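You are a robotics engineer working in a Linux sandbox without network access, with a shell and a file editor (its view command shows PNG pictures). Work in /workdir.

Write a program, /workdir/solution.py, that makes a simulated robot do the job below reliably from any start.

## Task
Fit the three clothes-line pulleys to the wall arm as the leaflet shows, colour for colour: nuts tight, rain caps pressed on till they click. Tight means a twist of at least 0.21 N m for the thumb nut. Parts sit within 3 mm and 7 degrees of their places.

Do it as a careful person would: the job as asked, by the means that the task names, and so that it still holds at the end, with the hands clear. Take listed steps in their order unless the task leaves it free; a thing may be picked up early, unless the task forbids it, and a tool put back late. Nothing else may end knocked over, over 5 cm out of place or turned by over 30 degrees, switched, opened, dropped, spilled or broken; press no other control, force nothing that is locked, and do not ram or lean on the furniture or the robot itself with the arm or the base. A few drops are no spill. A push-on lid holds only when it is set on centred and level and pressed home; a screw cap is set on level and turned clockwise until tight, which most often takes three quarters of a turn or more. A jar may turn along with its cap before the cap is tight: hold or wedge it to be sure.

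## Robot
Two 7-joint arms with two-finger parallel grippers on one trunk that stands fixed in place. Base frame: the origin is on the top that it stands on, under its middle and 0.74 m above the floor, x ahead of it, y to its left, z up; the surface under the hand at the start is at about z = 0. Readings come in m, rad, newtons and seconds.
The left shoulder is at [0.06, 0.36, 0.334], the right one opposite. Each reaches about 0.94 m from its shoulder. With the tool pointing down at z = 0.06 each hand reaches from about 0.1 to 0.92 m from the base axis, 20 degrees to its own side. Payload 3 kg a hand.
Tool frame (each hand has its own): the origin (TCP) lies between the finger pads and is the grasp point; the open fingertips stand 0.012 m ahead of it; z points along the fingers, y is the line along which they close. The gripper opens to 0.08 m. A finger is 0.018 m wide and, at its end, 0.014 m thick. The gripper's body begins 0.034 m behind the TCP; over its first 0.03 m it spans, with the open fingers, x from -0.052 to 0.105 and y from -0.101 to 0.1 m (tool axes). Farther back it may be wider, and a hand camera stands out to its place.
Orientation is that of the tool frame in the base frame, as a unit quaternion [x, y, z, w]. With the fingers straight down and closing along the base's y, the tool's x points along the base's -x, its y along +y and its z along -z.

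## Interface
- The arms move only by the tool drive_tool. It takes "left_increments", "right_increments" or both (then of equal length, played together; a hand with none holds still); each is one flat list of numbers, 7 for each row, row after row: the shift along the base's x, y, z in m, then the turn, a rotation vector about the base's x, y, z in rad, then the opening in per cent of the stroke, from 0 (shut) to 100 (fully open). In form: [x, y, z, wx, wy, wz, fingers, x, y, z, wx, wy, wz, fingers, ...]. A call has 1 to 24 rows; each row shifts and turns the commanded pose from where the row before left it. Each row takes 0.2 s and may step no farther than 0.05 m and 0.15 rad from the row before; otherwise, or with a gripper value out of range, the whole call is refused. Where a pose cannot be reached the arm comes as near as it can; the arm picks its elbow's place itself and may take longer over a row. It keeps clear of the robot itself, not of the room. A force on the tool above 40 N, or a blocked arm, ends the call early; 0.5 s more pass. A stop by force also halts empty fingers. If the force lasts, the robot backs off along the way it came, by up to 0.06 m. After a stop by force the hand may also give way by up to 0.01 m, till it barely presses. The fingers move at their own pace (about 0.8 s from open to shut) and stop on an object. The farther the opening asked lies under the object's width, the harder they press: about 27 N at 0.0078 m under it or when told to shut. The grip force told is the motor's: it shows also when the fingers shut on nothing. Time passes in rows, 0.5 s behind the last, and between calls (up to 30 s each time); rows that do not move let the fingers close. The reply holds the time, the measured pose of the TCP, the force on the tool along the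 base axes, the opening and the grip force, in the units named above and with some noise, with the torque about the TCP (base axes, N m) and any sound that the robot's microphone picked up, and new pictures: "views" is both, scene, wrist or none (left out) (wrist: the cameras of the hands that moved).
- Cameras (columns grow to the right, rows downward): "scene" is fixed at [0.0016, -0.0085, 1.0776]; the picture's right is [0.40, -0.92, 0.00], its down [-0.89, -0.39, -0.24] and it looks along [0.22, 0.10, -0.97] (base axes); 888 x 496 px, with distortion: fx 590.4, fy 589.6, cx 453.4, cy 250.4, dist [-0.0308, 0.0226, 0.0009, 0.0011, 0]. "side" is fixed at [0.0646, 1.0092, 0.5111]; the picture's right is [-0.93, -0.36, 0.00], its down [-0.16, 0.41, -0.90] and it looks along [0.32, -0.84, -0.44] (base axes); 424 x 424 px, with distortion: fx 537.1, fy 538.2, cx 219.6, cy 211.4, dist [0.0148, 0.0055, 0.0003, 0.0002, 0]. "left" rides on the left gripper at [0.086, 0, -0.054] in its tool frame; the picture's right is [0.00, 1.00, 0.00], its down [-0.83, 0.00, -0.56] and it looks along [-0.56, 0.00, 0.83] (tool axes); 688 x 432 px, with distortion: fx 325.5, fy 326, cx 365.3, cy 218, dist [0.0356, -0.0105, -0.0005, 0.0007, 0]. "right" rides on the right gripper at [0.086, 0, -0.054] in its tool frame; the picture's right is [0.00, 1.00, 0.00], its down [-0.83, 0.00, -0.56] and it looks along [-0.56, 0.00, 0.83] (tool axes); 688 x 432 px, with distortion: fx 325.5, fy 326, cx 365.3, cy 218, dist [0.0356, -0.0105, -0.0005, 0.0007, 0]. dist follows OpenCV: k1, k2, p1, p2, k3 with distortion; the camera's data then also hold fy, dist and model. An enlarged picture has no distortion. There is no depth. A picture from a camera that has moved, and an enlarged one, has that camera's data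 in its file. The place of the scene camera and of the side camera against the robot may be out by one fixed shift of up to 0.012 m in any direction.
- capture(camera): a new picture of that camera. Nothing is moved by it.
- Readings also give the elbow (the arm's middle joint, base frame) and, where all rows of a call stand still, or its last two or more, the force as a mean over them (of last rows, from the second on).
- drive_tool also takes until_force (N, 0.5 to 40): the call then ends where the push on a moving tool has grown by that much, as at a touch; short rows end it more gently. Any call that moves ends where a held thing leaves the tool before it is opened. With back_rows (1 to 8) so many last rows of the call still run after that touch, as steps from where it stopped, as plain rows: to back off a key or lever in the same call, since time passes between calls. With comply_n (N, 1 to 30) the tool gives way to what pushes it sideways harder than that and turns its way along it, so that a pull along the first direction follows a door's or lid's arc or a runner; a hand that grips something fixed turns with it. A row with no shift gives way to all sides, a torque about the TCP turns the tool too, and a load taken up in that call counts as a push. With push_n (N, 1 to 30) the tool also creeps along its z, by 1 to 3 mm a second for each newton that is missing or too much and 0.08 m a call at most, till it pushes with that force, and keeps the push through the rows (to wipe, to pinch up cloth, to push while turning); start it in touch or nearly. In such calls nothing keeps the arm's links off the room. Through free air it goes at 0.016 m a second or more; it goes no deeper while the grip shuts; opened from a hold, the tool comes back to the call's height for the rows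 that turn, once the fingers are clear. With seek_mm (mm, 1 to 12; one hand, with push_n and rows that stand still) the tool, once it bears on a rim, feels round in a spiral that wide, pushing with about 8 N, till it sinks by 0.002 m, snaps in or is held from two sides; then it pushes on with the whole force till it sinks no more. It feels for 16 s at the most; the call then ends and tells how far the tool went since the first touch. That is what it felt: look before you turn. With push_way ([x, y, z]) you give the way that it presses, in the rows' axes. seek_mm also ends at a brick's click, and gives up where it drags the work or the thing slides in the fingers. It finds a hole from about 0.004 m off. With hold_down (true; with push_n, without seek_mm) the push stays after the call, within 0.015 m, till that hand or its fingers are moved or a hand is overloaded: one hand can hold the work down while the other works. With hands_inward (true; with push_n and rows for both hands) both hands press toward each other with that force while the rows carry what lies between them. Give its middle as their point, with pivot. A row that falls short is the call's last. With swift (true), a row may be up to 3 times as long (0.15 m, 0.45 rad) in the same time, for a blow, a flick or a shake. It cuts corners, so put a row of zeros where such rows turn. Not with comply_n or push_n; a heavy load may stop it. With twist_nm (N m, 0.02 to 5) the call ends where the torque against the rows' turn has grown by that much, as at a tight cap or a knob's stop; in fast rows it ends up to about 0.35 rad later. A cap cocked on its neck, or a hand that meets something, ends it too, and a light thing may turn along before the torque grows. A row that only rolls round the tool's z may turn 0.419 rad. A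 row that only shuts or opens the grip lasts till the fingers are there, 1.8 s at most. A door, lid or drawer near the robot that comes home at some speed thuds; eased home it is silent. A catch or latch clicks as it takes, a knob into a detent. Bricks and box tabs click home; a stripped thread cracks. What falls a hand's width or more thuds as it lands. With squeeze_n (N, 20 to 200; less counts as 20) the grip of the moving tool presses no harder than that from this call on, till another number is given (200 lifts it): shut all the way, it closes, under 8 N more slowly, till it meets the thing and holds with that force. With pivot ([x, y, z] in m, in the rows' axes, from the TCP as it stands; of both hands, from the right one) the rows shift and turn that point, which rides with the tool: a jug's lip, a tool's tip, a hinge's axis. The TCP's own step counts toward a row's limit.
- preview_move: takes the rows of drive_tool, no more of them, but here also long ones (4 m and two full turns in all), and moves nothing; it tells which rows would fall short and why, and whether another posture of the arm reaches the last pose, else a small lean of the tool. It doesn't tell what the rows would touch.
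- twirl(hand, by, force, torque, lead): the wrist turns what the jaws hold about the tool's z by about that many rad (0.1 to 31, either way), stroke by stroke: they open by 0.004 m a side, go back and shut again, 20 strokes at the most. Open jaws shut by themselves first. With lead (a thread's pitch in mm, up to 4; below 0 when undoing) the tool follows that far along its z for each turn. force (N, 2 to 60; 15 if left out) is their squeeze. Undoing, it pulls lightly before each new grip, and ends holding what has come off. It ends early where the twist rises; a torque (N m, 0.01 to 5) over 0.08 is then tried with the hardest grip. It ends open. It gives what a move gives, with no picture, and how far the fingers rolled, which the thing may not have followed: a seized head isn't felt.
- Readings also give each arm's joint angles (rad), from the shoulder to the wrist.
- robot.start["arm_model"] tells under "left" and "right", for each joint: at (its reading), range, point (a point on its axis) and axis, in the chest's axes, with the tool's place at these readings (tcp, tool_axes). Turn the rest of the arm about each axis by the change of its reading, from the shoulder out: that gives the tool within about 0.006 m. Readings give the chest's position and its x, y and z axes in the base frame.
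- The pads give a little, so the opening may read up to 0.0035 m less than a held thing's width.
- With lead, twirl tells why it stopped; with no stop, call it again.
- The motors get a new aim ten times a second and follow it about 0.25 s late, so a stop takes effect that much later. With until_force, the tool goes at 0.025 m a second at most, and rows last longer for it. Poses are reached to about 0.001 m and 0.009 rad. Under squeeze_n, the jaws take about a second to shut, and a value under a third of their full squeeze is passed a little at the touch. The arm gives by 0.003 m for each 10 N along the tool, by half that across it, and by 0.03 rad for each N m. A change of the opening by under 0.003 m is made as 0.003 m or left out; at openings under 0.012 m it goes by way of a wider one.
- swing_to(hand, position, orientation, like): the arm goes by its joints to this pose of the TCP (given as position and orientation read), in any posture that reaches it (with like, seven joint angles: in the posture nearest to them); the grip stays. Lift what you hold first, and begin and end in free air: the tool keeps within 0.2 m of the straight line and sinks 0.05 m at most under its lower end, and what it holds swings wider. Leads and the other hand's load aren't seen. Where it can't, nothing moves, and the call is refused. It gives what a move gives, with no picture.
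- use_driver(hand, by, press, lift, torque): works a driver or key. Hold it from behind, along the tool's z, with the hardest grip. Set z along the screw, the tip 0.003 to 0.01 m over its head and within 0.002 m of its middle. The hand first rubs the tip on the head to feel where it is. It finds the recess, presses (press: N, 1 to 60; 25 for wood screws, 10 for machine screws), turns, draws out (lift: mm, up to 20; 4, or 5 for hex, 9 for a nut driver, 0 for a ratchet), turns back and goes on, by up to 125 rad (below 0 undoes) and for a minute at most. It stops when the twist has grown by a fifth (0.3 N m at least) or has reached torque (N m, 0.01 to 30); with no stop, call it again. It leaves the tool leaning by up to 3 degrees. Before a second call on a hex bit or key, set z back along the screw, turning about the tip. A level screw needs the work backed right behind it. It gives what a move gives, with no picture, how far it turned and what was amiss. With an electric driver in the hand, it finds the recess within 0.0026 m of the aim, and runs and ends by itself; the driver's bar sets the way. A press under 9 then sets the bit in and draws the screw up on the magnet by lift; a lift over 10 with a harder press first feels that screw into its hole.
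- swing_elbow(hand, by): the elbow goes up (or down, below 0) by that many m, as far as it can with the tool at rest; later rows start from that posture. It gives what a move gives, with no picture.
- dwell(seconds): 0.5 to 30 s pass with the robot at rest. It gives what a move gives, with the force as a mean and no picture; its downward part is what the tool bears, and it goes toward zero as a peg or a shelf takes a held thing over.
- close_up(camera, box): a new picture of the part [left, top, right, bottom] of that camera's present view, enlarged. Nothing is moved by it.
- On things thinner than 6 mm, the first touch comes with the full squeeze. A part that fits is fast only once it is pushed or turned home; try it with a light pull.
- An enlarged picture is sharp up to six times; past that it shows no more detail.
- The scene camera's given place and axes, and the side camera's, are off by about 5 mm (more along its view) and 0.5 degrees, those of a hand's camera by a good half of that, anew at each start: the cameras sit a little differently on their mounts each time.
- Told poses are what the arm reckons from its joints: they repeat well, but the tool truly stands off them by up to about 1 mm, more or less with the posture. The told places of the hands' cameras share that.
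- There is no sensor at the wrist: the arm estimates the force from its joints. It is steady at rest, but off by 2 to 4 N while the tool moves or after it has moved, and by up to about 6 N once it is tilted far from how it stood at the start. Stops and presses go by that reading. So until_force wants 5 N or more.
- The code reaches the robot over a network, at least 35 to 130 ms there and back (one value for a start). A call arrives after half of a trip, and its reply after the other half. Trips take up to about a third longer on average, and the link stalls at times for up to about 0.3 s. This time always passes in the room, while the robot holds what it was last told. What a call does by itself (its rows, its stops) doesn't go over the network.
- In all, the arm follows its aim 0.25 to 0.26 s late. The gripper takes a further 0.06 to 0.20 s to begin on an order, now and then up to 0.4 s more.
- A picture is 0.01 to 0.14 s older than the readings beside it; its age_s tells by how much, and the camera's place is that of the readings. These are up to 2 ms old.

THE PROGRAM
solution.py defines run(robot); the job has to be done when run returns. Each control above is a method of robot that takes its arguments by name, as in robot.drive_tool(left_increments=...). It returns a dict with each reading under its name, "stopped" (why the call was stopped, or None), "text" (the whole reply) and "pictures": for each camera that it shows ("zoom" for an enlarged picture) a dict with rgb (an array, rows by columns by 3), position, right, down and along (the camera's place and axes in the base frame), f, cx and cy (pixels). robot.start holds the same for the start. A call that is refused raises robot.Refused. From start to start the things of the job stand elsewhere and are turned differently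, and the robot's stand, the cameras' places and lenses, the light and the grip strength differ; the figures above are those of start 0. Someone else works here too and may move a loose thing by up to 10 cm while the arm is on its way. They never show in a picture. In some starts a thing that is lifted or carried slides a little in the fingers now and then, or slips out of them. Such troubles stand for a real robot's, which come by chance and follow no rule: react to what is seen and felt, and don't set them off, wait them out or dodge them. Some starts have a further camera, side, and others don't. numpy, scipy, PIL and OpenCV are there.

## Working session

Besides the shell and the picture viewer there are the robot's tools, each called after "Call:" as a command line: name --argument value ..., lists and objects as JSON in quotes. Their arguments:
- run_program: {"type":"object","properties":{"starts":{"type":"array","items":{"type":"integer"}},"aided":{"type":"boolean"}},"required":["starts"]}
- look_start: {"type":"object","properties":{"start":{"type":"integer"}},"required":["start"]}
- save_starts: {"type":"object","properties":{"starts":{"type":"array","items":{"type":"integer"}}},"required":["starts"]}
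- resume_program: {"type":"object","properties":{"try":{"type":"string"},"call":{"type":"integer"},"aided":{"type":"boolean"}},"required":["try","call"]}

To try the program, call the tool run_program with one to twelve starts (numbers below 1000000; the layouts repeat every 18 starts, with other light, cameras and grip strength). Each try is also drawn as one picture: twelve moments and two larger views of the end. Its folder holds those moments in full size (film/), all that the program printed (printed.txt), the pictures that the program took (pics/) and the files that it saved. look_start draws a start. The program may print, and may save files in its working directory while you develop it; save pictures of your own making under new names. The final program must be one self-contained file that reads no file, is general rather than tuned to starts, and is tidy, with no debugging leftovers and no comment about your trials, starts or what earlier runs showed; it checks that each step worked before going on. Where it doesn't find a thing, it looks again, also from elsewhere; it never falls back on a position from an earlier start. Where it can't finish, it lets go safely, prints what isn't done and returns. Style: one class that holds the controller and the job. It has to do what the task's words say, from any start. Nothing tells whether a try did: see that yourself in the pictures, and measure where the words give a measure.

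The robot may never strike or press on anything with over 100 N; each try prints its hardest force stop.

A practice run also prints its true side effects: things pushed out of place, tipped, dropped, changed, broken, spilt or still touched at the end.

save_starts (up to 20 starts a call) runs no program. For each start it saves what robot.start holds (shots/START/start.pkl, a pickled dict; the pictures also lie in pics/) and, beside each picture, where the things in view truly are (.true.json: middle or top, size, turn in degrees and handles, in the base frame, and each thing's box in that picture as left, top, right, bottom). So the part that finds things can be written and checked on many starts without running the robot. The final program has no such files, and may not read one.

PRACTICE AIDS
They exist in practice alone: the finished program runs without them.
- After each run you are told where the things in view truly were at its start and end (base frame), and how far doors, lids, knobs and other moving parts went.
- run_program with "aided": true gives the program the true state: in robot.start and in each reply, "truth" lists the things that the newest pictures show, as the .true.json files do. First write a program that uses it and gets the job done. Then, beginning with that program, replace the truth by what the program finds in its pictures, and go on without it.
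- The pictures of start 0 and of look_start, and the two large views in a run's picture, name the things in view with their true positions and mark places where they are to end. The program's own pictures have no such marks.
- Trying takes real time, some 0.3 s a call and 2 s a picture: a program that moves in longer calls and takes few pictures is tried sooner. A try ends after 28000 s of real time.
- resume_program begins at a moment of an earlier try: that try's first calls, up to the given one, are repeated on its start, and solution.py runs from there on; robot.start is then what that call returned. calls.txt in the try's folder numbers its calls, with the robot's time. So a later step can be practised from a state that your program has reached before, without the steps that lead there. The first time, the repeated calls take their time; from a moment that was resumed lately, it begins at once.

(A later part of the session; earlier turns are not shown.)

```bash
cd /workdir; cat src/a_core.py src/b_models.py; cat runs/006_start3/calls.txt | cut -c1-220
```

```text
import itertools
from types import SimpleNamespace as Bag

import cv2
import numpy as np
from scipy.spatial.transform import Rotation

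MM = 0.001
UP = np.array([0.0, 0.0, 1.0])


# ---------------------------------------------------------------- geometry

def unit(v):
    return v / (np.linalg.norm(v, axis=-1, keepdims=True) + 1e-12)


def wrap(angle, period=2 * np.pi):
    return (angle + period / 2) % period - period / 2


def spin(axis, angle):
    """Rotation matrices about the x (0), y (1) or z (2) axis; angle may be an array."""
    angle = np.asarray(angle, float)
    i, j = (axis + 1) % 3, (axis + 2) % 3
    m = np.zeros(angle.shape + (3, 3))
    m[..., axis, axis] = 1
    m[..., i, i] = m[..., j, j] = np.cos(angle)
    m[..., j, i] = np.sin(angle)
    m[..., i, j] = -np.sin(angle)
    return m


def frame(position=(0, 0, 0), axes=np.eye(3)):
    pose = np.eye(4)
    pose[:3, :3], pose[:3, 3] = axes, position
    return pose


def flat(x, y, z=0.0, yaw=0.0):
    return frame((x, y, z), spin(2, yaw))


def invert(pose):
    return frame(-pose[:3, :3].T @ pose[:3, 3], pose[:3, :3].T)


def carry(pose, points):
    return np.asarray(points) @ pose[:3, :3].T + pose[:3, 3]


def shifted(pose, by):
    return frame(pose[:3, 3] + by, pose[:3, :3])


def rotvec(axes):
    return Rotation.from_matrix(axes).as_rotvec()


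def turned(vector):
    return Rotation.from_rotvec(vector).as_matrix()


def yaw_of(pose):
    return np.arctan2(pose[1, 0], pose[0, 0])


def tilt_of(pose):
    return np.arccos(np.clip(pose[2, 2], -1, 1))


# ---------------------------------------------------------------- shapes

def make_shape(rings=(), lines=(), walls=(), boxes=(), step=1.5):
    """A model, given in mm: circles (x, radius, z) and lines (a, b[, step]) that show as
    edges, and the upright cylinders (x, radius, z0, z1) and boxes (low, high) it is made of."""
    points, tangents = [np.zeros((0, 3))], [np.zeros((0, 3))]
    for x, radius, z in rings:
        a = np.linspace(0, 2 * np.pi, int(np.clip(2 * np.pi * radius / step, 14, 64)), endpoint=False)
        points.append(np.c_[x + radius * np.cos(a), radius * np.sin(a), z + 0 * a])
        tangents.append(np.c_[-np.sin(a), np.cos(a), 0 * a])
    for a, b, *own in lines:
        a, b = np.array(a, float), np.array(b, float)
        length = np.linalg.norm(b - a)
        count = max(2, int(length / (own[0] if own else step)))
        inset = min(1.5 / length, 0.35)
        points.append(a + np.linspace(inset, 1 - inset, count)[:, None] * (b - a))
        tangents.append(np.tile(unit(b - a), (count, 1)))
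    return Bag(points=np.vstack(points) * MM, tangents=np.vstack(tangents),
               walls=np.reshape(walls, (-1, 4)) * MM, boxes=np.reshape(boxes, (-1, 2, 3)) * MM)


def rectangle(x0, x1, y0, y1, z, step=1.5):
    corners = [(x0, y0, z), (x1, y0, z), (x1, y1, z), (x0, y1, z)]
    return [(corners[i - 1], corners[i], step) for i in range(4)]


def outline(shape, eye):
    """Points and directions of a shape's edges and silhouettes for an eye in its own frame."""
    points, tangents = [shape.points], [shape.tangents]
    for x, radius, z0, z1 in shape.walls:
        away = np.array([eye[0] - x, eye[1]])
        reach = np.linalg.norm(away)
        if z1 - z0 < 6 * MM or reach < 2.5 * radius:
            continue
        z = np.arange(z0 + 1.5 * MM, z1 - 1.4 * MM, max(1.5 * MM, (z1 - z0) / 14))
        for side in (-1, 1):
            a = np.arctan2(away[1], away[0]) + side * np.arccos(radius / reach)
            points.append(np.c_[0 * z + x + radius * np.cos(a), 0 * z + radius * np.sin(a), z])
            tangents.append(np.tile(UP, (len(z), 1)))
    return np.vstack(points), np.vstack(tangents)


def distance(shape, points):
    """Signed distance from points in a shape's frame to its body."""
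    best = np.full(points.shape[:-1], 1.0)
    outside = [np.stack([np.hypot(points[..., 0] - x, points[..., 1]) - radius,
                         np.abs(points[..., 2] - (z0 + z1) / 2) - (z1 - z0) / 2], -1)
               for x, radius, z0, z1 in shape.walls]
    outside += [np.abs(points - (low + high) / 2) - (high - low) / 2 for low, high in shape.boxes]
    for d in outside:
        best = np.minimum(best, np.linalg.norm(np.maximum(d, 0), axis=-1) + np.minimum(d.max(-1), 0))
    return best


def blocked(shape, points, eye, grow):
    """Which points (in a shape's frame) the shape, grown by that much, hides from the eye."""
    way = eye - points
    way = np.where(np.abs(way) < 1e-9, 1e-9, way)
    hit = np.zeros(len(points), bool)
    for low, high in shape.boxes:
        a, b = (low - grow - points) / way, (high + grow - points) / way
        hit |= np.maximum(np.minimum(a, b).max(1), 0) < np.minimum(np.maximum(a, b).min(1), 1)
    for x, radius, z0, z1 in shape.walls:
        p = points[:, :2] - (x, 0)
        square = (way[:, :2] ** 2).sum(1)
        middle = -(p * way[:, :2]).sum(1) / square
        half = np.sqrt(np.maximum(middle ** 2 - ((p ** 2).sum(1) - (radius + grow) ** 2) / square, 0))
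        a, b = (z0 - grow - points[:, 2]) / way[:, 2], (z1 + grow - points[:, 2]) / way[:, 2]
        hit |= (np.max([np.minimum(a, b), middle - half, 0 * a], 0)
                < np.min([np.maximum(a, b), middle + half, 0 * a + 1], 0))
    return hit


FINGER_EDGES = [((6.2, 0.5, 12.2), (9.2, 9.6, 9.8)), ((8.4, 14.35, 10.3), (8.7, 14.4, -5.3)),
                ((8.95, 8.15, -5.25), (-8.9, 8.1, -5.35)), ((-8.8, 0.3, -4.9), (-8.95, 8.5, -5.05)),
                ((-9.15, 0.13, -4.95), (-9.05, 0.04, 1.45)), ((8.75, 0.2, -4.95), (9.0, 8.3, -5.15)),
                ((9.0, 15.55, -5.55), (9.75, 21.25, -15.2)), ((8.85, 8.0, -5.45), (10.2, 16.9, -20.9)),
                ((-9.15, 8.15, -5.65), (-9.7, 12.4, -13.1))]
FINGER_BOXES = [((-9, -0.5, -5.5), (9, 14.5, 12)), ((-10, 8, -13), (10, 20, -5)),
                ((-10.5, 12, -22), (10.5, 25, -13)), ((-10.5, 13, -34), (10.5, 27, -22))]


def finger_shapes(gap):
    """The fingers at an opening: their edges as the hand's camera sees them, and their bodies."""
    def both(pairs):
        return [[(x, side * (y + gap / MM / 2), z) for x, y, z in pair] for pair in pairs for side in (-1, 1)]
    return make_shape(lines=both(FINGER_EDGES), step=1.0), make_shape(boxes=np.sort(both(FINGER_BOXES), 1))


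# ---------------------------------------------------------------- pictures

def make_view(picture, mount=np.eye(4), screens=()):
    """A picture with its camera, corrected by mount, and the (shape, pose) pairs that hide things."""
    u, _, vt = np.linalg.svd(np.array([picture["right"], picture["down"], picture["along"]]).T)
    rgb = np.ascontiguousarray(picture["rgb"])
    return Bag(rgb=rgb, tone=cv2.GaussianBlur(np.sqrt(rgb.astype(np.float32) + 8) * 16, (0, 0), 0.7),
               pose=frame(picture["position"], u @ vt) @ mount, screens=list(screens),
               focal=np.array([picture["f"], picture.get("fy", picture["f"])]),
               centre=np.array([picture["cx"], picture["cy"]]),
               lens=np.array(picture.get("dist", np.zeros(5)), float))


def project(view, points):
    c = carry(invert(view.pose), points)
    depth = np.maximum(c[..., 2], 1e-4)
    x, y = c[..., 0] / depth, c[..., 1] / depth
    x, y = np.clip(x, -3, 3), np.clip(y, -3, 3)
    r = np.minimum(x * x + y * y, 2.2)
    k1, k2, p1, p2, k3 = view.lens
    return np.stack([x * k + 2 * p1 * x * y + p2 * (r + 2 * x * x),
                     y * k + p1 * (r + 2 * y * y) + 2 * p2 * x * y], -1) * view.focal + view.centre


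def on_level(view, pixels, z):
    """Where the rays through pixels meet the level plane at height z."""
    matrix = np.array([[view.focal[0], 0, view.centre[0]], [0, view.focal[1], view.centre[1]], [0, 0, 1]])
    plain = cv2.undistortPoints(np.array(pixels, float).reshape(-1, 1, 2), matrix, view.lens).reshape(-1, 2)
    rays = np.c_[plain, np.ones(len(plain))] @ view.pose[:3, :3].T
    return view.pose[:3, 3] + rays * (z - view.pose[2, 3]) / np.minimum(rays[:, 2:], -1e-3)


def sample(image, pixels):
    pixels = np.asarray(pixels, np.float32)
    return cv2.remap(image, pixels[..., 0], pixels[..., 1], cv2.INTER_LINEAR, borderMode=cv2.BORDER_REPLICATE)


def in_sight(view, points, others=()):
    pixels = project(view, points)
    seen = np.all((pixels > 3) & (pixels < np.array(view.rgb.shape[1::-1]) - 4), 1)
    for shape, pose in [*view.screens, *others]:
        back = invert(pose)
        seen &= ~blocked(shape, carry(back, points), carry(back, view.pose[:3, 3]), 0.6 * MM)
    return seen


def visible_outline(view, shape, pose, others=()):
    eye = carry(invert(pose), view.pose[:3, 3])
    points, tangents = outline(shape, eye)
    keep = ~blocked(shape, points, eye, -0.15 * MM) & in_sight(view, carry(pose, points), others)
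    return points[keep], tangents[keep]


def find_edges(view, points, tangents, reach):
    """Looks across each model edge, up to reach (m) away, for an edge in the picture that runs
    the same way. Gives its pixel, the normal, the pixels to a metre there and its strength."""
    pixels = project(view, points)
    along = unit(project(view, points + tangents * 1e-4) - pixels)
    normals = along[:, ::-1] * (-1, 1)
    scale = view.focal[0] / np.linalg.norm(points - view.pose[:3, 3], axis=1)
    width = max(1.5, reach * np.median(scale))
    offsets = np.arange(-np.ceil(width) - 1, np.ceil(width) + 1.1, 0.5)
    spread = max(1.0, 0.5 * MM * np.median(scale))
    lanes = [sample(view.tone, (pixels + k * spread * along)[:, None] + offsets[:, None] * normals[:, None])
             for k in (-1, -0.5, 0, 0.5, 1)]
    profile = np.mean(lanes, 0)
    slope = np.linalg.norm(profile[:, 2:] - profile[:, :-2], axis=2)
    aside = np.linalg.norm(lanes[-1] - lanes[0], axis=2)[:, 2:-2] / (2 * spread)
    offsets, middle = offsets[2:-2], slope[:, 1:-1]
    peaks = (middle >= slope[:, 2:]) & (middle > slope[:, :-2]) & (aside < 0.6 * middle)
    merit = peaks * np.sqrt(middle) * np.exp(-0.5 * (offsets / width) ** 2)
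    rows, best = np.arange(len(points)), merit.argmax(1)
    a, b, c = (slope[rows, best + k] for k in range(3))
    offset = offsets[best] + np.clip(0.25 * (a - c) / np.minimum(a - 2 * b + c, -1e-6), -0.5, 0.5)
    return pixels + offset[:, None] * normals, normals, scale, b * (merit.max(1) > 0)


def fit(shape, pose, views, freedom, reaches, others=()):
    """Moves a shape from pose till its edges lie on those in the views. freedom is how far it may
    be off, along and about its own axes. Gives the pose and the share of its edges that were found."""
    change, freedom = np.zeros(6), np.array(freedom, float)

    def at(change):
        return pose @ frame(change[:3], turned(change[3:]))

    share = 0.0
    for reach in reaches:
        marks = []
        for view in views:
            now = at(change)
            points, tangents = visible_outline(view, shape, now, others)
            if len(points):
                marks.append((view, points, *find_edges(view, carry(now, points), tangents @ now[:3, :3].T, reach)))
        if sum(len(mark[1]) for mark in marks) < 12:
            return pose, 0.0
        scale = np.concatenate([mark[4] for mark in marks])
        strength = np.concatenate([mark[5] for mark in marks])
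        noise = np.hypot(0.25, 0.06 * MM * scale)

        def misses(change):
            now = at(change)
            return np.concatenate([((project(view, carry(now, points)) - found) * normals).sum(1)
                                   for view, points, found, normals, _, _ in marks])

        miss = misses(change)
        slopes = np.array([(misses(change + step) - miss) / 1e-5 for step in np.eye(6) * 1e-5]).T
        step = np.zeros(6)
        for share_of_reach in (0.6, 0.4, 0.25, 0.15, 0.1):
            width = np.maximum(share_of_reach * reach * scale, 1.5 * noise)
            weight = np.clip(strength / 6 - 0.3, 0, 1) / (1 + ((miss + slopes @ step) / width) ** 2) ** 2 / width ** 2
            step = -np.linalg.solve(slopes.T @ (slopes * weight[:, None]) + np.diag(freedom ** -2),
                                    slopes.T @ (weight * miss) + change / freedom ** 2)
        change = change + step
        share = np.mean((np.abs(miss + slopes @ step) < 2.5 * noise) & (strength > 2.5))
    return at(change), share


def edge_field(tone, blur):
    """Twice the direction of each pixel's edge as a vector: near 1 long at a clear edge, else short."""
    gx, gy = (cv2.Sobel(tone, cv2.CV_32F, dx, 1 - dx, scale=0.125) for dx in (1, 0))
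    xx, yy, xy = (gx * gx).sum(2), (gy * gy).sum(2), (gx * gy).sum(2)
    size = np.sqrt(xx + yy)
    crest = np.clip((size - cv2.GaussianBlur(size, (0, 0), 2.0)) / (0.25 * size + 0.7), 0, 1)
    field = np.dstack([xx - yy, 2 * xy]) * (crest / (xx + yy + 6.0))[..., None]
    return cv2.GaussianBlur(field, (0, 0), blur) * np.float32(max(1.0, blur))


def lattice(half, step):
    axes = [np.arange(-int(h / step), int(h / step) + 1) * step for h in half]
    return np.stack(np.meshgrid(*axes, indexing="ij"), -1).reshape(-1, len(half))


def search(shape, poses, view, half, step, others=(), keep=4):
    """Tries the poses at shifts of up to half along the base axes, and gives the best few
    that lie apart, by how well the picture's edges match."""
    shifts = lattice(half, step)
    scale = view.focal[0] / np.linalg.norm(poses[0][:3, 3] - view.pose[:3, 3])
    field = edge_field(view.tone, max(0.7, 0.45 * step * scale))
    scores = np.zeros((len(poses), len(shifts)))
    for row, pose in zip(scores, poses):
        points, tangents = visible_outline(view, shape, pose, others)
        if len(points) < 10:
            continue
        thin = slice(None, None, max(1, len(points) // 90))
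        points, tangents = carry(pose, points[thin]), tangents[thin] @ pose[:3, :3].T
        t = unit(project(view, points + tangents * 1e-4) - project(view, points))
        wanted = np.c_[t[:, 1] ** 2 - t[:, 0] ** 2, -2 * t[:, 0] * t[:, 1]].astype(np.float32)
        for i in range(0, len(shifts), 4000):
            found = sample(field, project(view, points + shifts[i:i + 4000, None]))
            row[i:i + 4000] = np.maximum((found * wanted).sum(2), 0).mean(1)
    best = []
    for _ in range(keep):
        i, j = np.unravel_index(scores.argmax(), scores.shape)
        best.append(shifted(poses[i], shifts[j]))
        scores[i, np.linalg.norm(shifts - shifts[j], axis=1) < 2.1 * step] = -1
    return best


def locate(shape, poses, views, half, step, freedom, others=(), keep=4):
    """A coarse search in the first view, then a fine fit in all. Gives the pose and its merit."""
    reaches = [r for r in (3 * MM, 2 * MM) if r < 1.6 * step] + [1.2 * MM, 0.7 * MM, 0.4 * MM, 0.3 * MM]
    starts = search(shape, poses, views[0], half, step, others, keep)
    return max((fit(shape, start, views, freedom, reaches, others) for start in starts), key=lambda f: f[1])


# ---------------------------------------------------------------- the things of the job (mm)

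STUDS = np.array([-100, 0, 100])
BEAM_TOP, STUD_TOP = 14 * MM, 68.3 * MM
WALL_ARM = make_shape(
    rings=[(x, 3, 68.3) for x in STUDS],
    lines=[edge for x in STUDS for s in (-33.5, 33.5) for edge in rectangle(x + s - 2.25, x + s + 2.25, -7.65, 7.65, 14, 2)]
    + [((-195, y, 14), (155, y, 14), 7) for y in (-20, 20)] + [((155, -20, 14), (155, 20, 14), 4)],
    walls=[(x, 4, 14, 67.3) for x in STUDS],
    boxes=[((-200, -20, 0), (155, 20, 14)), ((-205, -60, 0), (-200, 60, 60)),
           ((-200, -2, 14), (-178, 2, 54)), ((-178, -2, 14), (-156, 2, 34))])
1 2.8 s drive_tool
2 6.1 s drive_tool
3 6.2 s capture
4 6.2 s close_up
5 6.3 s close_up
6 6.3 s close_up
7 9.1 s drive_tool
8 10.4 s drive_tool
9 12.2 s drive_tool
10 12.2 s close_up
11 14.0 s drive_tool
12 15.1 s drive_tool
13 17.1 s drive_tool
14 17.1 s close_up
15 19.1 s drive_tool
16 19.1 s close_up
17 21.1 s drive_tool
18 23.2 s drive_tool
19 24.8 s drive_tool
20 26.1 s drive_tool
21 26.1 s capture
22 26.2 s close_up
23 30.1 s drive_tool
24 30.2 s close_up
25 31.6 s drive_tool
26 33.3 s drive_tool
27 33.4 s close_up
28 36.1 s drive_tool
29 38.0 s drive_tool
30 39.8 s drive_tool
31 39.8 s close_up
32 41.4 s drive_tool
33 42.5 s drive_tool
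34 44.5 s drive_tool
35 44.5 s close_up
36 46.5 s drive_tool
37 46.5 s close_up
38 49.1 s drive_tool
39 51.2 s drive_tool
40 52.8 s drive_tool
41 54.1 s drive_tool
42 54.2 s capture
43 54.2 s close_up
44 57.1 s drive_tool
45 57.2 s close_up
46 58.8 s drive_tool
47 60.5 s drive_tool
48 60.6 s close_up
49 64.5 s drive_tool
50 67.1 s drive_tool
51 71.2 s drive_tool
52 71.2 s capture
53 71.3 s close_up
54 71.4 s close_up
55 71.4 s close_up
56 75.0 s drive_tool
57 76.3 s drive_tool
58 78.1 s drive_tool
59 78.1 s close_up
60 79.9 s drive_tool
61 81.0 s drive_tool
62 82.7 s drive_tool
63 82.8 s close_up
64 84.7 s drive_tool
65 84.8 s close_up
66 88.4 s drive_tool
67 90.2 s drive_tool
68 91.7 s drive_tool
69 93.1 s drive_tool
70 93.2 s capture
71 93.2 s close_up
72 96.8 s drive_tool
73 96.9 s close_up
74 98.4 s drive_tool
75 100.2 s drive_tool
76 100.2 s close_up
77 103.8 s drive_tool
78 105.1 s drive_tool
79 106.8 s drive_tool
80 106.9 s close_up
81 108.7 s drive_tool
82 109.8 s drive_tool
83 112.0 s drive_tool
84 112.1 s close_up
85 114.0 s drive_tool
86 114.1 s close_up
87 116.6 s drive_tool
88 118.4 s drive_tool
89 119.9 s drive_tool
90 121.3 s drive_tool
91 121.3 s capture
92 121.4 s close_up
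93 123.5 s drive_tool
94 123.5 s close_up
```

Call:
resume_program --try "006_start3" --call 45 --aided true

```text
start 3: the program ran to its end; ended at 71 s after 12 calls; force stops 0; side effects: none; picture: runs/007_start3/film.png
truly, at the start (base frame, m): wall arm middle [0.335, 0.17, 0.034], turned -90.0 degrees; axle bush middle [0.253, 0.428, 0.016], turned -90.0 degrees; green pulley middle [0.437, 0.515, 0.013], turned -90.0 degrees; line guard middle [0.236, -0.119, 0.02], turned 2.0 degrees; axle bush middle [0.345, 0.428, 0.016], turned -90.0 degrees; red pulley middle [0.253, 0.515, 0.013], turned -90.0 degrees; line guard middle [0.336, -0.115, 0.02], turned 2.0 degrees; axle bush middle [0.437, 0.428, 0.016], turned -90.0 degrees; blue pulley middle [0.345, 0.515, 0.013], turned -90.0 degrees; line guard middle [0.435, -0.111, 0.02], turned 2.0 degrees; thumb nut middle [0.246, -0.179, 0.011], turned -88.0 degrees; rain cap middle [0.248, -0.233, 0.013], turned -88.0 degrees; thumb nut middle [0.338, -0.175, 0.011], turned -88.0 degrees; rain cap middle [0.34, -0.229, 0.013], turned -88.0 degrees; thumb nut middle [0.43, -0.171, 0.011], turned -88.0 degrees; rain cap middle [0.432, -0.225, 0.013], turned -88.0 degrees
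truly, at the end (base frame, m): wall arm middle [0.335, 0.17, 0.034], turned -90.0 degrees; axle bush middle [0.253, 0.428, 0.016], turned -90.0 degrees; green pulley middle [0.335, 0.145, 0.035], turned -109.0 degrees; line guard middle [0.236, -0.119, 0.02], turned 2.0 degrees; axle bush middle [0.345, 0.428, 0.016], turned -90.0 degrees; red pulley middle [0.253, 0.515, 0.013], turned -90.0 degrees; line guard middle [0.336, -0.115, 0.02], turned 2.0 degrees; axle bush middle [0.334, 0.145, 0.026], turned -90.0 degrees; blue pulley middle [0.345, 0.515, 0.013], turned -90.0 degrees; line guard middle [0.435, -0.111, 0.02], turned 2.0 degrees; thumb nut middle [0.246, -0.179, 0.011], turned -88.0 degrees; rain cap middle [0.248, -0.233, 0.013], turned -88.0 degrees; thumb nut middle [0.338, -0.175, 0.011], turned -88.0 degrees; rain cap middle [0.34, -0.229, 0.013], turned -88.0 degrees; thumb nut middle [0.43, -0.171, 0.011], turned -88.0 degrees; rain cap middle [0.432, -0.225, 0.013], turned -88.0 degrees
as far along as the tool got 58.5 ["stopped in row 4 (left hand): the force on the tool changed by as much as was asked; the commanded pose now lies on the row's line, as far along as the tool got"]
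dw -> [0.3364, 0.1448, 0.0489] F [0.3, 0.1, 0.9] T [0.14, 0.01, 0.32] gap 0.0561 24.8 [0.29, 0.24, 0.3, 2.66, 0.24, 0.56, 0.37] None 59.6 []
go [0.3364, 0.1448, 0.037] -> [0.3365, 0.145, 0.0481] F [1.1, 0.3, -1.1] T [0.04, 0.31, 0.22] gap 0.0561 24.2 [0.3, 0.24, 0.3, 2.66, 0.24, 0.56, 0.37] stopped in row 4 (left hand): the force on the tool changed by as much as was asked; the commanded pose now lies on the row's line, as far along as the tool got 60.9 ["stopped in row 4 (left hand): the force on the tool changed by as much as was asked; the commanded pose now lies on the row's line, as far along as the tool got"]
dw -> [0.3366, 0.145, 0.0483] F [0.9, 0.4, -1.0] T [0.05, 0.32, 0.22] gap 0.0561 24.3 [0.3, 0.24, 0.3, 2.66, 0.24, 0.56, 0.37] None 62.0 []
go [0.3366, 0.145, 0.037] -> [0.3364, 0.145, 0.0469] F [-1.2, 0.1, -1.4] T [0.03, 0.04, 0.22] gap 0.0561 24.6 [0.3, 0.25, 0.3, 2.66, 0.24, 0.55, 0.37] stopped in row 5 (left hand): the force on the tool changed by as much as was asked; the commanded pose now lies on the row's line, as far along as the tool got 63.5 ["stopped in row 5 (left hand): the force on the tool changed by as much as was asked; the commanded pose now lies on the row's line, as far along as the tool got"]
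dw -> [0.3364, 0.145, 0.0468] F [-1.3, 0.1, -1.3] T [0.03, 0.04, 0.22] gap 0.0561 24.1 [0.3, 0.25, 0.3, 2.66, 0.24, 0.55, 0.37] None 64.6 []
go [0.3364, 0.145, 0.037] -> [0.3367, 0.145, 0.0427] F [-3.6, 0.8, 14.8] T [0.09, 0.18, 0.33] gap 0.0561 24.5 [0.3, 0.26, 0.29, 2.66, 0.24, 0.54, 0.37] None 66.1 []
dw -> [0.3367, 0.145, 0.0427] F [-3.4, 0.8, 14.6] T [0.11, 0.18, 0.32] gap 0.0561 24.4 [0.3, 0.26, 0.29, 2.66, 0.24, 0.54, 0.37] None 67.2 []
dict_keys(['stopped', 'text', '1.74 times; it has an f, cx and cy of its own', 'truth', 'pictures']) 1.74 times; it has an f, cx and cy of its own
grip 95 -> [0.3368, 0.145, 0.0426] F [-1.6, -0.3, -0.8] T [0.06, 0.11, 0.21] gap 0.0761 0.1 [0.3, 0.26, 0.29, 2.66, 0.24, 0.54, 0.37] None 69.6 []
go [0.3368, 0.145, 0.115] -> [0.3354, 0.1448, 0.1094] F [-0.6, -0.5, -1.1] T [0.06, 0.18, 0.07] gap 0.0761 0.1 [0.28, 0.03, 0.31, 2.68, 0.28, 0.74, 0.36] None 71.4 []
dict_keys(['stopped', 'text', '2.67 times; it has an f, cx and cy of its own', 'truth', 'pictures']) 2.67 times; it has an f, cx and cy of its own
```

```bash
cd /workdir; cat runs/007_start3/printed.txt | cut -c1-260; ls runs/007_start3 runs/007_start3/pics; cat dev/pk.py
```

```text
go [0.3367, 0.145, 0.037] -> [0.3364, 0.1448, 0.0489] F [0.5, 0.0, 1.1] T [0.13, -0.01, 0.31] gap 0.0561 24.6 [0.29, 0.24, 0.3, 2.66, 0.24, 0.56, 0.37] stopped in row 4 (left hand): the force on the tool changed by as much as was asked; the commanded pose now 
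dw -> [0.3364, 0.1448, 0.0489] F [0.3, 0.1, 0.9] T [0.14, 0.01, 0.32] gap 0.0561 24.8 [0.29, 0.24, 0.3, 2.66, 0.24, 0.56, 0.37] None 59.6 []
go [0.3364, 0.1448, 0.037] -> [0.3365, 0.145, 0.0481] F [1.1, 0.3, -1.1] T [0.04, 0.31, 0.22] gap 0.0561 24.2 [0.3, 0.24, 0.3, 2.66, 0.24, 0.56, 0.37] stopped in row 4 (left hand): the force on the tool changed by as much as was asked; the commanded pose now l
dw -> [0.3366, 0.145, 0.0483] F [0.9, 0.4, -1.0] T [0.05, 0.32, 0.22] gap 0.0561 24.3 [0.3, 0.24, 0.3, 2.66, 0.24, 0.56, 0.37] None 62.0 []
go [0.3366, 0.145, 0.037] -> [0.3364, 0.145, 0.0469] F [-1.2, 0.1, -1.4] T [0.03, 0.04, 0.22] gap 0.0561 24.6 [0.3, 0.25, 0.3, 2.66, 0.24, 0.55, 0.37] stopped in row 5 (left hand): the force on the tool changed by as much as was asked; the commanded pose now l
dw -> [0.3364, 0.145, 0.0468] F [-1.3, 0.1, -1.3] T [0.03, 0.04, 0.22] gap 0.0561 24.1 [0.3, 0.25, 0.3, 2.66, 0.24, 0.55, 0.37] None 64.6 []
go [0.3364, 0.145, 0.037] -> [0.3367, 0.145, 0.0427] F [-3.6, 0.8, 14.8] T [0.09, 0.18, 0.33] gap 0.0561 24.5 [0.3, 0.26, 0.29, 2.66, 0.24, 0.54, 0.37] None 66.1 []
dw -> [0.3367, 0.145, 0.0427] F [-3.4, 0.8, 14.6] T [0.11, 0.18, 0.32] gap 0.0561 24.4 [0.3, 0.26, 0.29, 2.66, 0.24, 0.54, 0.37] None 67.2 []
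dict_keys(['stopped', 'text', '1.74 times; it has an f, cx and cy of its own', 'truth', 'pictures']) 1.74 times; it has an f, cx and cy of its own
grip 95 -> [0.3368, 0.145, 0.0426] F [-1.6, -0.3, -0.8] T [0.06, 0.11, 0.21] gap 0.0761 0.1 [0.3, 0.26, 0.29, 2.66, 0.24, 0.54, 0.37] None 69.6 []
go [0.3368, 0.145, 0.115] -> [0.3354, 0.1448, 0.1094] F [-0.6, -0.5, -1.1] T [0.06, 0.18, 0.07] gap 0.0761 0.1 [0.28, 0.03, 0.31, 2.68, 0.28, 0.74, 0.36] None 71.4 []
dict_keys(['stopped', 'text', '2.67 times; it has an f, cx and cy of its own', 'truth', 'pictures']) 2.67 times; it has an f, cx and cy of its own
runs/007_start3:
000_down.pkl
001_left.pkl
calls.txt
film
film.png
pics
printed.txt
solution.py

runs/007_start3/pics:
055_zoom.json
055_zoom.png
066_zoom.json
066_zoom.png
070_zoom.json
070_zoom.png
import sys,pickle,cv2,numpy as np,glob
def load(f): return pickle.load(open(f,'rb'))
def mont(ims,cols,out='/workdir/dev/m.png',names=None,sc=1):
    ims=[cv2.resize(np.ascontiguousarray(i),None,fx=sc,fy=sc,interpolation=cv2.INTER_AREA if sc<1 else cv2.INTER_CUBIC) for i in ims]
    H=max(i.shape[0] for i in ims);W=max(i.shape[1] for i in ims)
    rows=(len(ims)+cols-1)//cols
    m=np.zeros((rows*H,cols*W,3),np.uint8)
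    for k,i in enumerate(ims):
        if names: cv2.putText(i,str(names[k]),(5,15),0,0.5,(255,0,0),1)
        m[k//cols*H:k//cols*H+i.shape[0],k%cols*W:k%cols*W+i.shape[1]]=i
    cv2.imwrite(out,m[...,::-1])
if __name__=='__main__':
    fs=sys.argv[3:]
    mont([load(f)['pic']['rgb'] for f in fs],int(sys.argv[1]),names=[f.split('/')[-1] for f in fs],sc=float(sys.argv[2]))
```

```bash
cd /workdir/dev; python3 pk.py 2 1 ../runs/007_start3/*.pkl; cat ../runs/007_start3/calls.txt | tail -15
```

```text
43 54.2 s close_up
44 57.1 s drive_tool
45 57.2 s close_up
46 58.5 s drive_tool
47 59.6 s dwell
48 60.9 s drive_tool
49 62.0 s dwell
50 63.5 s drive_tool
51 64.6 s dwell
52 66.1 s drive_tool
53 67.2 s dwell
54 67.2 s close_up
55 69.6 s drive_tool
56 71.4 s drive_tool
57 71.4 s close_up
```

View /workdir/dev/m.png

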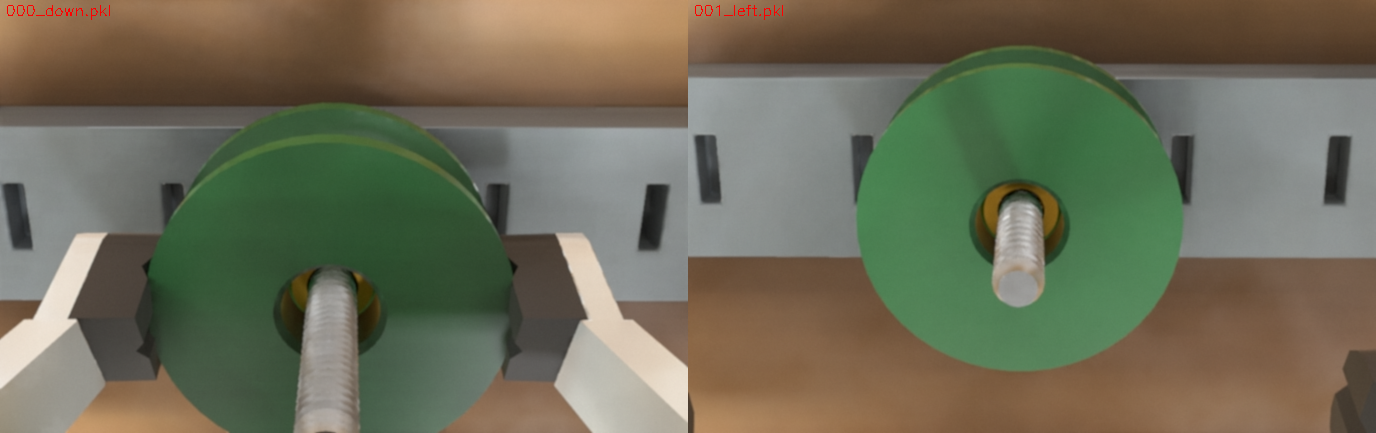

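View /workdir/runs/007_start3/film.png

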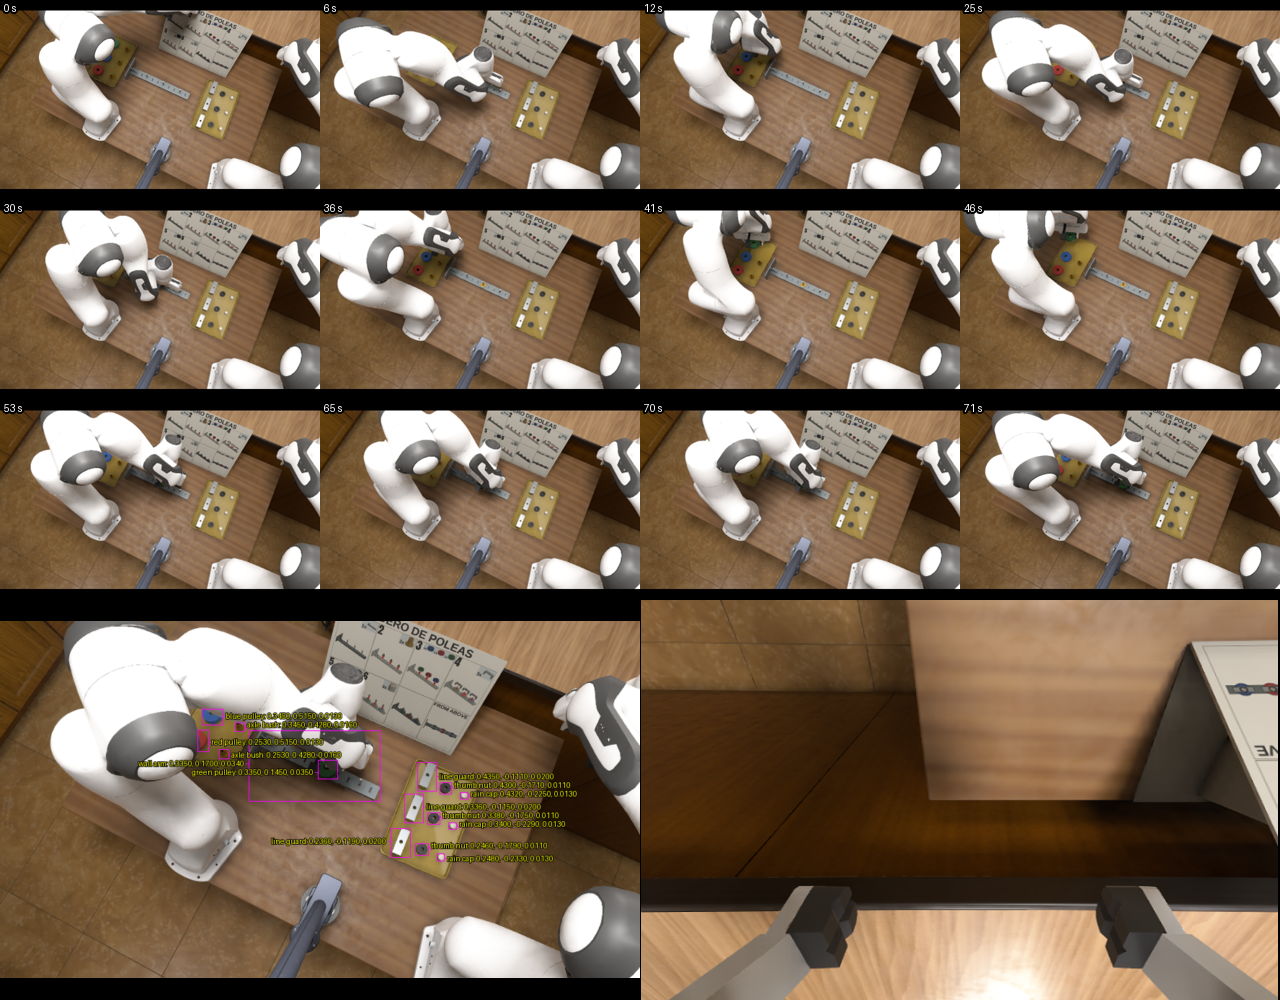

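```bash
cd /workdir; sed -n '/^def run/,$p' runs/006_start3/solution.py; cut -c1-200 runs/006_start3/printed.txt | sed -n '20,70p'
```

```text
def run(robot):
    x=X(robot);S=np.array([.335,.145,0]);Z=np.array([0,0,1.])
    x.go('left',[0.42,0.3,0.33],tool(0,0))
    def cal(h):
        x.go(h,S+[0,0,.12],tool(0,0),g=100,rest=4);x.snap(h,'cal'+h)
        x.snap(h,'cal'+h,[80,290,306,432]);x.snap(h,'cal'+h,[424,290,650,432]);x.zoom(h,'cal'+h,S+.04*Z,.11)
    def pick(h,P,Rm,w,tag,sq=30):
        tcp=np.array(P)-Rm[:,2]*.0035
        x.go(h,tcp+.07*Z,Rm,g=w);x.go(h,tcp+.03*Z,Rm,rest=4);x.zoom(h,tag+'z',np.array(P)-.006*Z,.07 if w>70 else .045)
        x.go(h,tcp,Rm,step=.01);x.go(h,tcp,Rm);x.grip(h,0,squeeze_n=sq);x.snap(h,tag+'held0',[215,243,515,431])
        x.go(h,tcp+.085*Z,Rm,step=.02);x.snap(h,tag+'held',[215,243,515,431])
    def put(h,up,Rm,tag,zend):
        t=S+(.068+up)*Z-Rm[:,2]*.0035
        x.go(h,t+.015*Z,Rm);x.go(h,t+.004*Z,Rm,rest=4);x.go(h,t+.004*Z,Rm,rest=3);x.snap(h,tag+'over');x.snap(h,tag+'overz',[165,180,565,431])
        t[2]=zend+up-Rm[2,2]*.0035
        x.go(h,t,Rm,step=.004,rest=0,until_force=8);x.snap(h,tag+'down',[165,180,565,431])
    def leave(h,w,tag):
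        x.grip(h,w);p=np.array(x.st[h+'_position']);x.go(h,[p[0],p[1],.115],step=.02);x.zoom(h,tag+'left',S+.04*Z,.08)
    h='left';cal(h)
    x.go(h,[.42,.40,.13],tool(0,0))
    pick(h,[.437,.428,.024],tool(0,0),40,'bush');x.go(h,[.42,.3,.12]);put(h,.020,tool(0,0),'bush',.012);leave(h,40,'bush')
    x.go(h,[.42,.40,.13],tool(0,0))
    pick(h,[.437,.515,.0175],tool(20,20),95,'pul');x.go(h,[.42,.3,.12],tool(0,20));put(h,.0135,tool(0,20),'pul',.022);leave(h,95,'pul')
    x.go(h,[.40,.55,.3],tool(0,0))
    h='right';x.go(h,[.42,-.2,.3],tool(0,0));cal(h)
    x.go(h,[.42,-.1,.13],tool(92.3,0))
    pick(h,[.4348,-.1109,.030],tool(92.3,0),100,'guard');x.go(h,[.37,.05,.125],tool(0,0));put(h,.026,tool(0,0),'guard',.006);leave(h,100,'guard')
    x.go(h,[.42,-.15,.13],tool(90,0))
    pick(h,[.43,-.1713,.0145],tool(90,0),55,'nut');x.go(h,[.37,.05,.12],tool(90,0));put(h,.0105,tool(90,0),'nut',.038)
go [0.4381, 0.5154, 0.0908] -> [0.4373, 0.5157, 0.0907] F [-1.1, 0.4, -0.9] T [0.03, 0.0, 0.2] gap 0.0763 0.1 [-0.22, 0.23, -0.17, 2.45, 0.04, 0.81, -0.06] None 38.0 []
go [0.4381, 0.5154, 0.0508] -> [0.4383, 0.5156, 0.0507] F [-1.3, 0.3, 0.4] T [0.05, 0.07, 0.34] gap 0.0763 0.0 [-0.22, 0.34, -0.15, 2.44, 0.07, 0.72, -0.08] None 39.8 []
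go [0.4381, 0.5154, 0.0208] -> [0.4384, 0.5156, 0.021] F [-0.7, -0.5, -0.4] T [0.14, -0.11, 0.31] gap 0.0763 0.0 [-0.23, 0.43, -0.14, 2.42, 0.09, 0.65, -0.1] None 41.4 []
go [0.4381, 0.5154, 0.0208] -> [0.4384, 0.5155, 0.0209] F [-1.3, -0.8, -0.4] T [0.19, -0.23, 0.32] gap 0.0763 0.0 [-0.22, 0.43, -0.14, 2.42, 0.08, 0.65, -0.08] None 42.5 []
grip 0 -> [0.4384, 0.5155, 0.0209] F [-1.2, -0.9, -0.4] T [0.21, -0.21, 0.33] gap 0.0563 25.0 [-0.22, 0.43, -0.14, 2.42, 0.08, 0.65, -0.08] None 44.5 []
go [0.4381, 0.5154, 0.1058] -> [0.4376, 0.515, 0.1052] F [-0.5, -0.2, -2.1] T [0.16, -0.09, 0.28] gap 0.0563 25.6 [-0.21, 0.19, -0.17, 2.46, 0.03, 0.84, -0.06] None 46.5 []
go [0.42, 0.3, 0.12] -> [0.4196, 0.3, 0.1203] F [0.7, -0.2, -1.6] T [0.07, 0.39, 0.17] gap 0.0563 25.6 [0.06, 0.05, 0.09, 2.6, 0.06, 0.84, 0.09] None 49.1 []
go [0.3362, 0.145, 0.0998] -> [0.3367, 0.1448, 0.0996] F [-2.2, 0.5, -2.3] T [0.07, -0.02, 0.23] gap 0.0563 25.4 [0.29, 0.07, 0.31, 2.68, 0.27, 0.71, 0.36] None 51.2 []
go [0.3362, 0.145, 0.0888] -> [0.3356, 0.1452, 0.0892] F [-1.7, 1.0, -1.1] T [-0.05, -0.04, 0.39] gap 0.0563 25.5 [0.29, 0.1, 0.31, 2.69, 0.26, 0.67, 0.37] None 52.8 []
go [0.3362, 0.145, 0.0888] -> [0.3369, 0.1448, 0.0891] F [-1.8, 0.4, -0.6] T [-0.1, -0.08, 0.34] gap 0.0563 25.0 [0.29, 0.1, 0.31, 2.68, 0.27, 0.68, 0.36] None 54.1 []
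go [0.3362, 0.145, 0.0388] -> [0.3364, 0.1451, 0.0514] F [-0.5, 0.2, -0.1] T [0.09, -0.16, 0.27] gap 0.0561 24.7 [0.29, 0.23, 0.3, 2.66, 0.24, 0.56, 0.37] stopped in row 12 (left hand): the force on t
grip 95 -> [0.3356, 0.1447, 0.0514] F [0.1, 0.1, 0.6] T [0.16, -0.01, 0.28] gap 0.0761 0.1 [0.3, 0.23, 0.3, 2.67, 0.24, 0.56, 0.37] None 58.8 []
go [0.3356, 0.1447, 0.115] -> [0.3353, 0.145, 0.1153] F [0.4, -0.4, -1.0] T [0.17, 0.16, 0.05] gap 0.0761 0.1 [0.28, 0.01, 0.31, 2.68, 0.28, 0.76, 0.36] None 60.5 []
go [0.4, 0.55, 0.3] -> [0.4004, 0.5504, 0.2995] F [-2.0, 0.9, -0.6] T [0.03, -0.05, 0.15] gap 0.0761 0.0 [-0.23, -0.46, -0.27, 2.61, -0.15, 0.98, -0.39] None 64.5 []
go [0.42, -0.2, 0.3] -> [0.4193, -0.2004, 0.2999] F [1.2, -0.8, 0.6] T [0.07, 0.0, -0.05] gap 0.0801 0.1 [0.19, -0.45, 0.22, 2.6, 0.12, 0.98, 0.32] None 67.1 []
go [0.335, 0.145, 0.12] -> [0.3353, 0.1453, 0.1212] F [0.2, 0.1, -0.1] T [0.04, -0.2, 0.09] gap 0.0801 0.0 [0.58, 0.45, 0.49, 2.12, -0.35, 0.65, 1.31] None 71.2 []
go [0.42, -0.1, 0.13] -> [0.4201, -0.1002, 0.1298] F [0.1, 0.0, -0.5] T [0.1, -0.01, 0.19] gap 0.0801 0.0 [-0.18, 0.12, 0.78, 2.58, -0.2, 0.48, -0.84] None 75.0 []
go [0.4348, -0.1109, 0.1035] -> [0.4352, -0.1112, 0.104] F [0.4, -0.7, 1.0] T [-0.04, 0.1, 0.2] gap 0.0801 0.0 [-0.2, 0.24, 0.73, 2.56, -0.37, 0.43, -0.76] None 76.3 []
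go [0.4348, -0.1109, 0.0635] -> [0.4344, -0.1115, 0.0638] F [0.2, -0.5, 1.9] T [-0.08, 0.0, 0.17] gap 0.0801 0.2 [-0.09, 0.36, 0.57, 2.52, -0.56, 0.36, -0.62] None 78.1 []
go [0.4348, -0.1109, 0.0335] -> [0.4348, -0.1101, 0.0328] F [0.2, 0.5, 0.9] T [-0.03, -0.05, 0.22] gap 0.0801 0.1 [0.01, 0.45, 0.46, 2.48, -0.68, 0.32, -0.52] None 79.9 []
go [0.4348, -0.1109, 0.0335] -> [0.4353, -0.1111, 0.0342] F [0.6, 0.2, 0.9] T [-0.18, -0.05, 0.25] gap 0.0801 0.1 [-0.0, 0.45, 0.47, 2.49, -0.67, 0.31, -0.54] None 81.0 []
grip 0 -> [0.4353, -0.1111, 0.0341] F [0.8, 0.2, 1.0] T [-0.19, -0.02, 0.24] gap 0.0697 25.9 [-0.0, 0.45, 0.47, 2.49, -0.67, 0.31, -0.54] None 82.7 []
go [0.4348, -0.1109, 0.1185] -> [0.4341, -0.1104, 0.1181] F [0.8, 0.4, 0.2] T [0.06, 0.07, 0.01] gap 0.0697 25.8 [-0.22, 0.19, 0.77, 2.56, -0.3, 0.47, -0.81] None 84.7 []
go [0.37, 0.05, 0.125] -> [0.3705, 0.0488, 0.1246] F [0.1, 1.0, -0.5] T [-0.12, 0.03, 0.0] gap 0.0697 25.7 [0.38, 0.29, 0.52, 2.35, -0.28, 0.56, 1.12] None 88.4 []
go [0.335, 0.145, 0.1125] -> [0.3356, 0.1452, 0.1128] F [-0.2, 0.8, 0.0] T [-0.06, -0.08, 0.09] gap 0.0697 26.3 [0.55, 0.48, 0.52, 2.11, -0.39, 0.64, 1.33] None 90.2 []
go [0.335, 0.145, 0.1015] -> [0.3343, 0.1445, 0.1015] F [0.8, 0.5, -0.7] T [0.07, 0.12, 0.13] gap 0.0697 26.2 [0.56, 0.5, 0.5, 2.12, -0.4, 0.62, 1.35] None 91.7 []
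go [0.335, 0.145, 0.1015] -> [0.3352, 0.1451, 0.1015] F [0.3, 0.4, -0.8] T [-0.15, 0.04, 0.08] gap 0.0697 25.1 [0.56, 0.5, 0.5, 2.11, -0.4, 0.62, 1.35] None 93.1 []
go [0.335, 0.145, 0.0355] -> [0.3356, 0.1459, 0.0508] F [0.5, 0.2, -0.4] T [-0.12, 0.0, 0.28] gap 0.0697 25.9 [0.62, 0.61, 0.42, 2.08, -0.48, 0.54, 1.39] stopped in row 15 (right hand): the force on t
grip 100 -> [0.3355, 0.1458, 0.0512] F [0.4, 0.8, 0.3] T [-0.16, 0.04, 0.28] gap 0.0796 0.1 [0.62, 0.61, 0.42, 2.08, -0.48, 0.54, 1.39] None 98.4 []
go [0.3355, 0.1458, 0.115] -> [0.3353, 0.1452, 0.1154] F [0.8, 0.4, -0.5] T [-0.11, 0.1, 0.02] gap 0.0796 0.1 [0.56, 0.47, 0.51, 2.12, -0.37, 0.64, 1.32] None 100.2 []
go [0.42, -0.15, 0.13] -> [0.4199, -0.1499, 0.1287] F [0.9, -0.3, 0.2] T [0.03, 0.36, 0.0] gap 0.0796 0.2 [-0.24, 0.03, 0.76, 2.68, -0.05, 0.44, -1.0] None 103.8 []
go [0.43, -0.1713, 0.088] -> [0.4298, -0.1711, 0.0882] F [-0.5, 1.0, 0.2] T [-0.04, -0.21, 0.06] gap 0.0447 0.0 [-0.28, 0.2, 0.67, 2.66, -0.38, 0.35, -0.82] None 105.1 []
go [0.43, -0.1713, 0.048] -> [0.4303, -0.1714, 0.0486] F [0.2, 0.6, 0.2] T [-0.12, -0.1, 0.15] gap 0.0447 0.1 [-0.13, 0.34, 0.48, 2.62, -0.62, 0.26, -0.65] None 106.8 []
go [0.43, -0.1713, 0.018] -> [0.4294, -0.1712, 0.0178] F [1.2, 0.9, 0.4] T [-0.1, 0.13, 0.15] gap 0.0447 0.1 [-0.03, 0.44, 0.35, 2.58, -0.74, 0.2, -0.55] None 108.7 []
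go [0.43, -0.1713, 0.018] -> [0.4303, -0.1711, 0.0178] F [1.0, -0.1, 0.5] T [0.0, 0.04, 0.13] gap 0.0447 0.0 [-0.03, 0.44, 0.35, 2.57, -0.73, 0.22, -0.55] None 109.8 []
grip 0 -> [0.4303, -0.1711, 0.0177] F [1.1, -0.2, 0.7] T [0.01, 0.06, 0.14] gap 0.0293 25.8 [-0.02, 0.44, 0.35, 2.57, -0.74, 0.22, -0.55] None 112.0 []
go [0.43, -0.1713, 0.103] -> [0.4296, -0.1715, 0.1033] F [0.3, 0.6, 0.4] T [-0.02, 0.18, -0.14] gap 0.0293 25.9 [-0.33, 0.14, 0.75, 2.67, -0.27, 0.38, -0.91] None 114.0 []
go [0.37, 0.05, 0.12] -> [0.3701, 0.0504, 0.1206] F [1.5, -0.9, 1.3] T [0.13, -0.13, -0.03] gap 0.029 25.3 [0.16, 0.36, 0.73, 2.34, -0.45, 0.58, -0.33] None 116.6 []
go [0.335, 0.145, 0.097] -> [0.3351, 0.1445, 0.0964] F [0.8, 0.6, 0.2] T [-0.16, -0.04, 0.13] gap 0.029 25.0 [0.42, 0.56, 0.65, 2.1, -0.55, 0.65, -0.13] None 118.4 []
go [0.335, 0.145, 0.086] -> [0.3351, 0.1451, 0.086] F [0.0, 0.6, 0.4] T [-0.03, -0.07, 0.11] gap 0.029 24.4 [0.44, 0.58, 0.62, 2.09, -0.58, 0.64, -0.11] None 119.9 []
go [0.335, 0.145, 0.086] -> [0.3352, 0.145, 0.0859] F [0.2, 0.3, 0.7] T [-0.1, -0.02, 0.09] gap 0.029 24.8 [0.43, 0.58, 0.63, 2.1, -0.57, 0.63, -0.12] None 121.3 []
go [0.335, 0.145, 0.052] -> [0.3351, 0.1454, 0.0662] F [0.2, 0.5, 0.3] T [-0.05, -0.02, 0.13] gap 0.029 24.6 [0.46, 0.62, 0.59, 2.09, -0.61, 0.6, -0.09] stopped in row 8 (right hand): the force on the
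```

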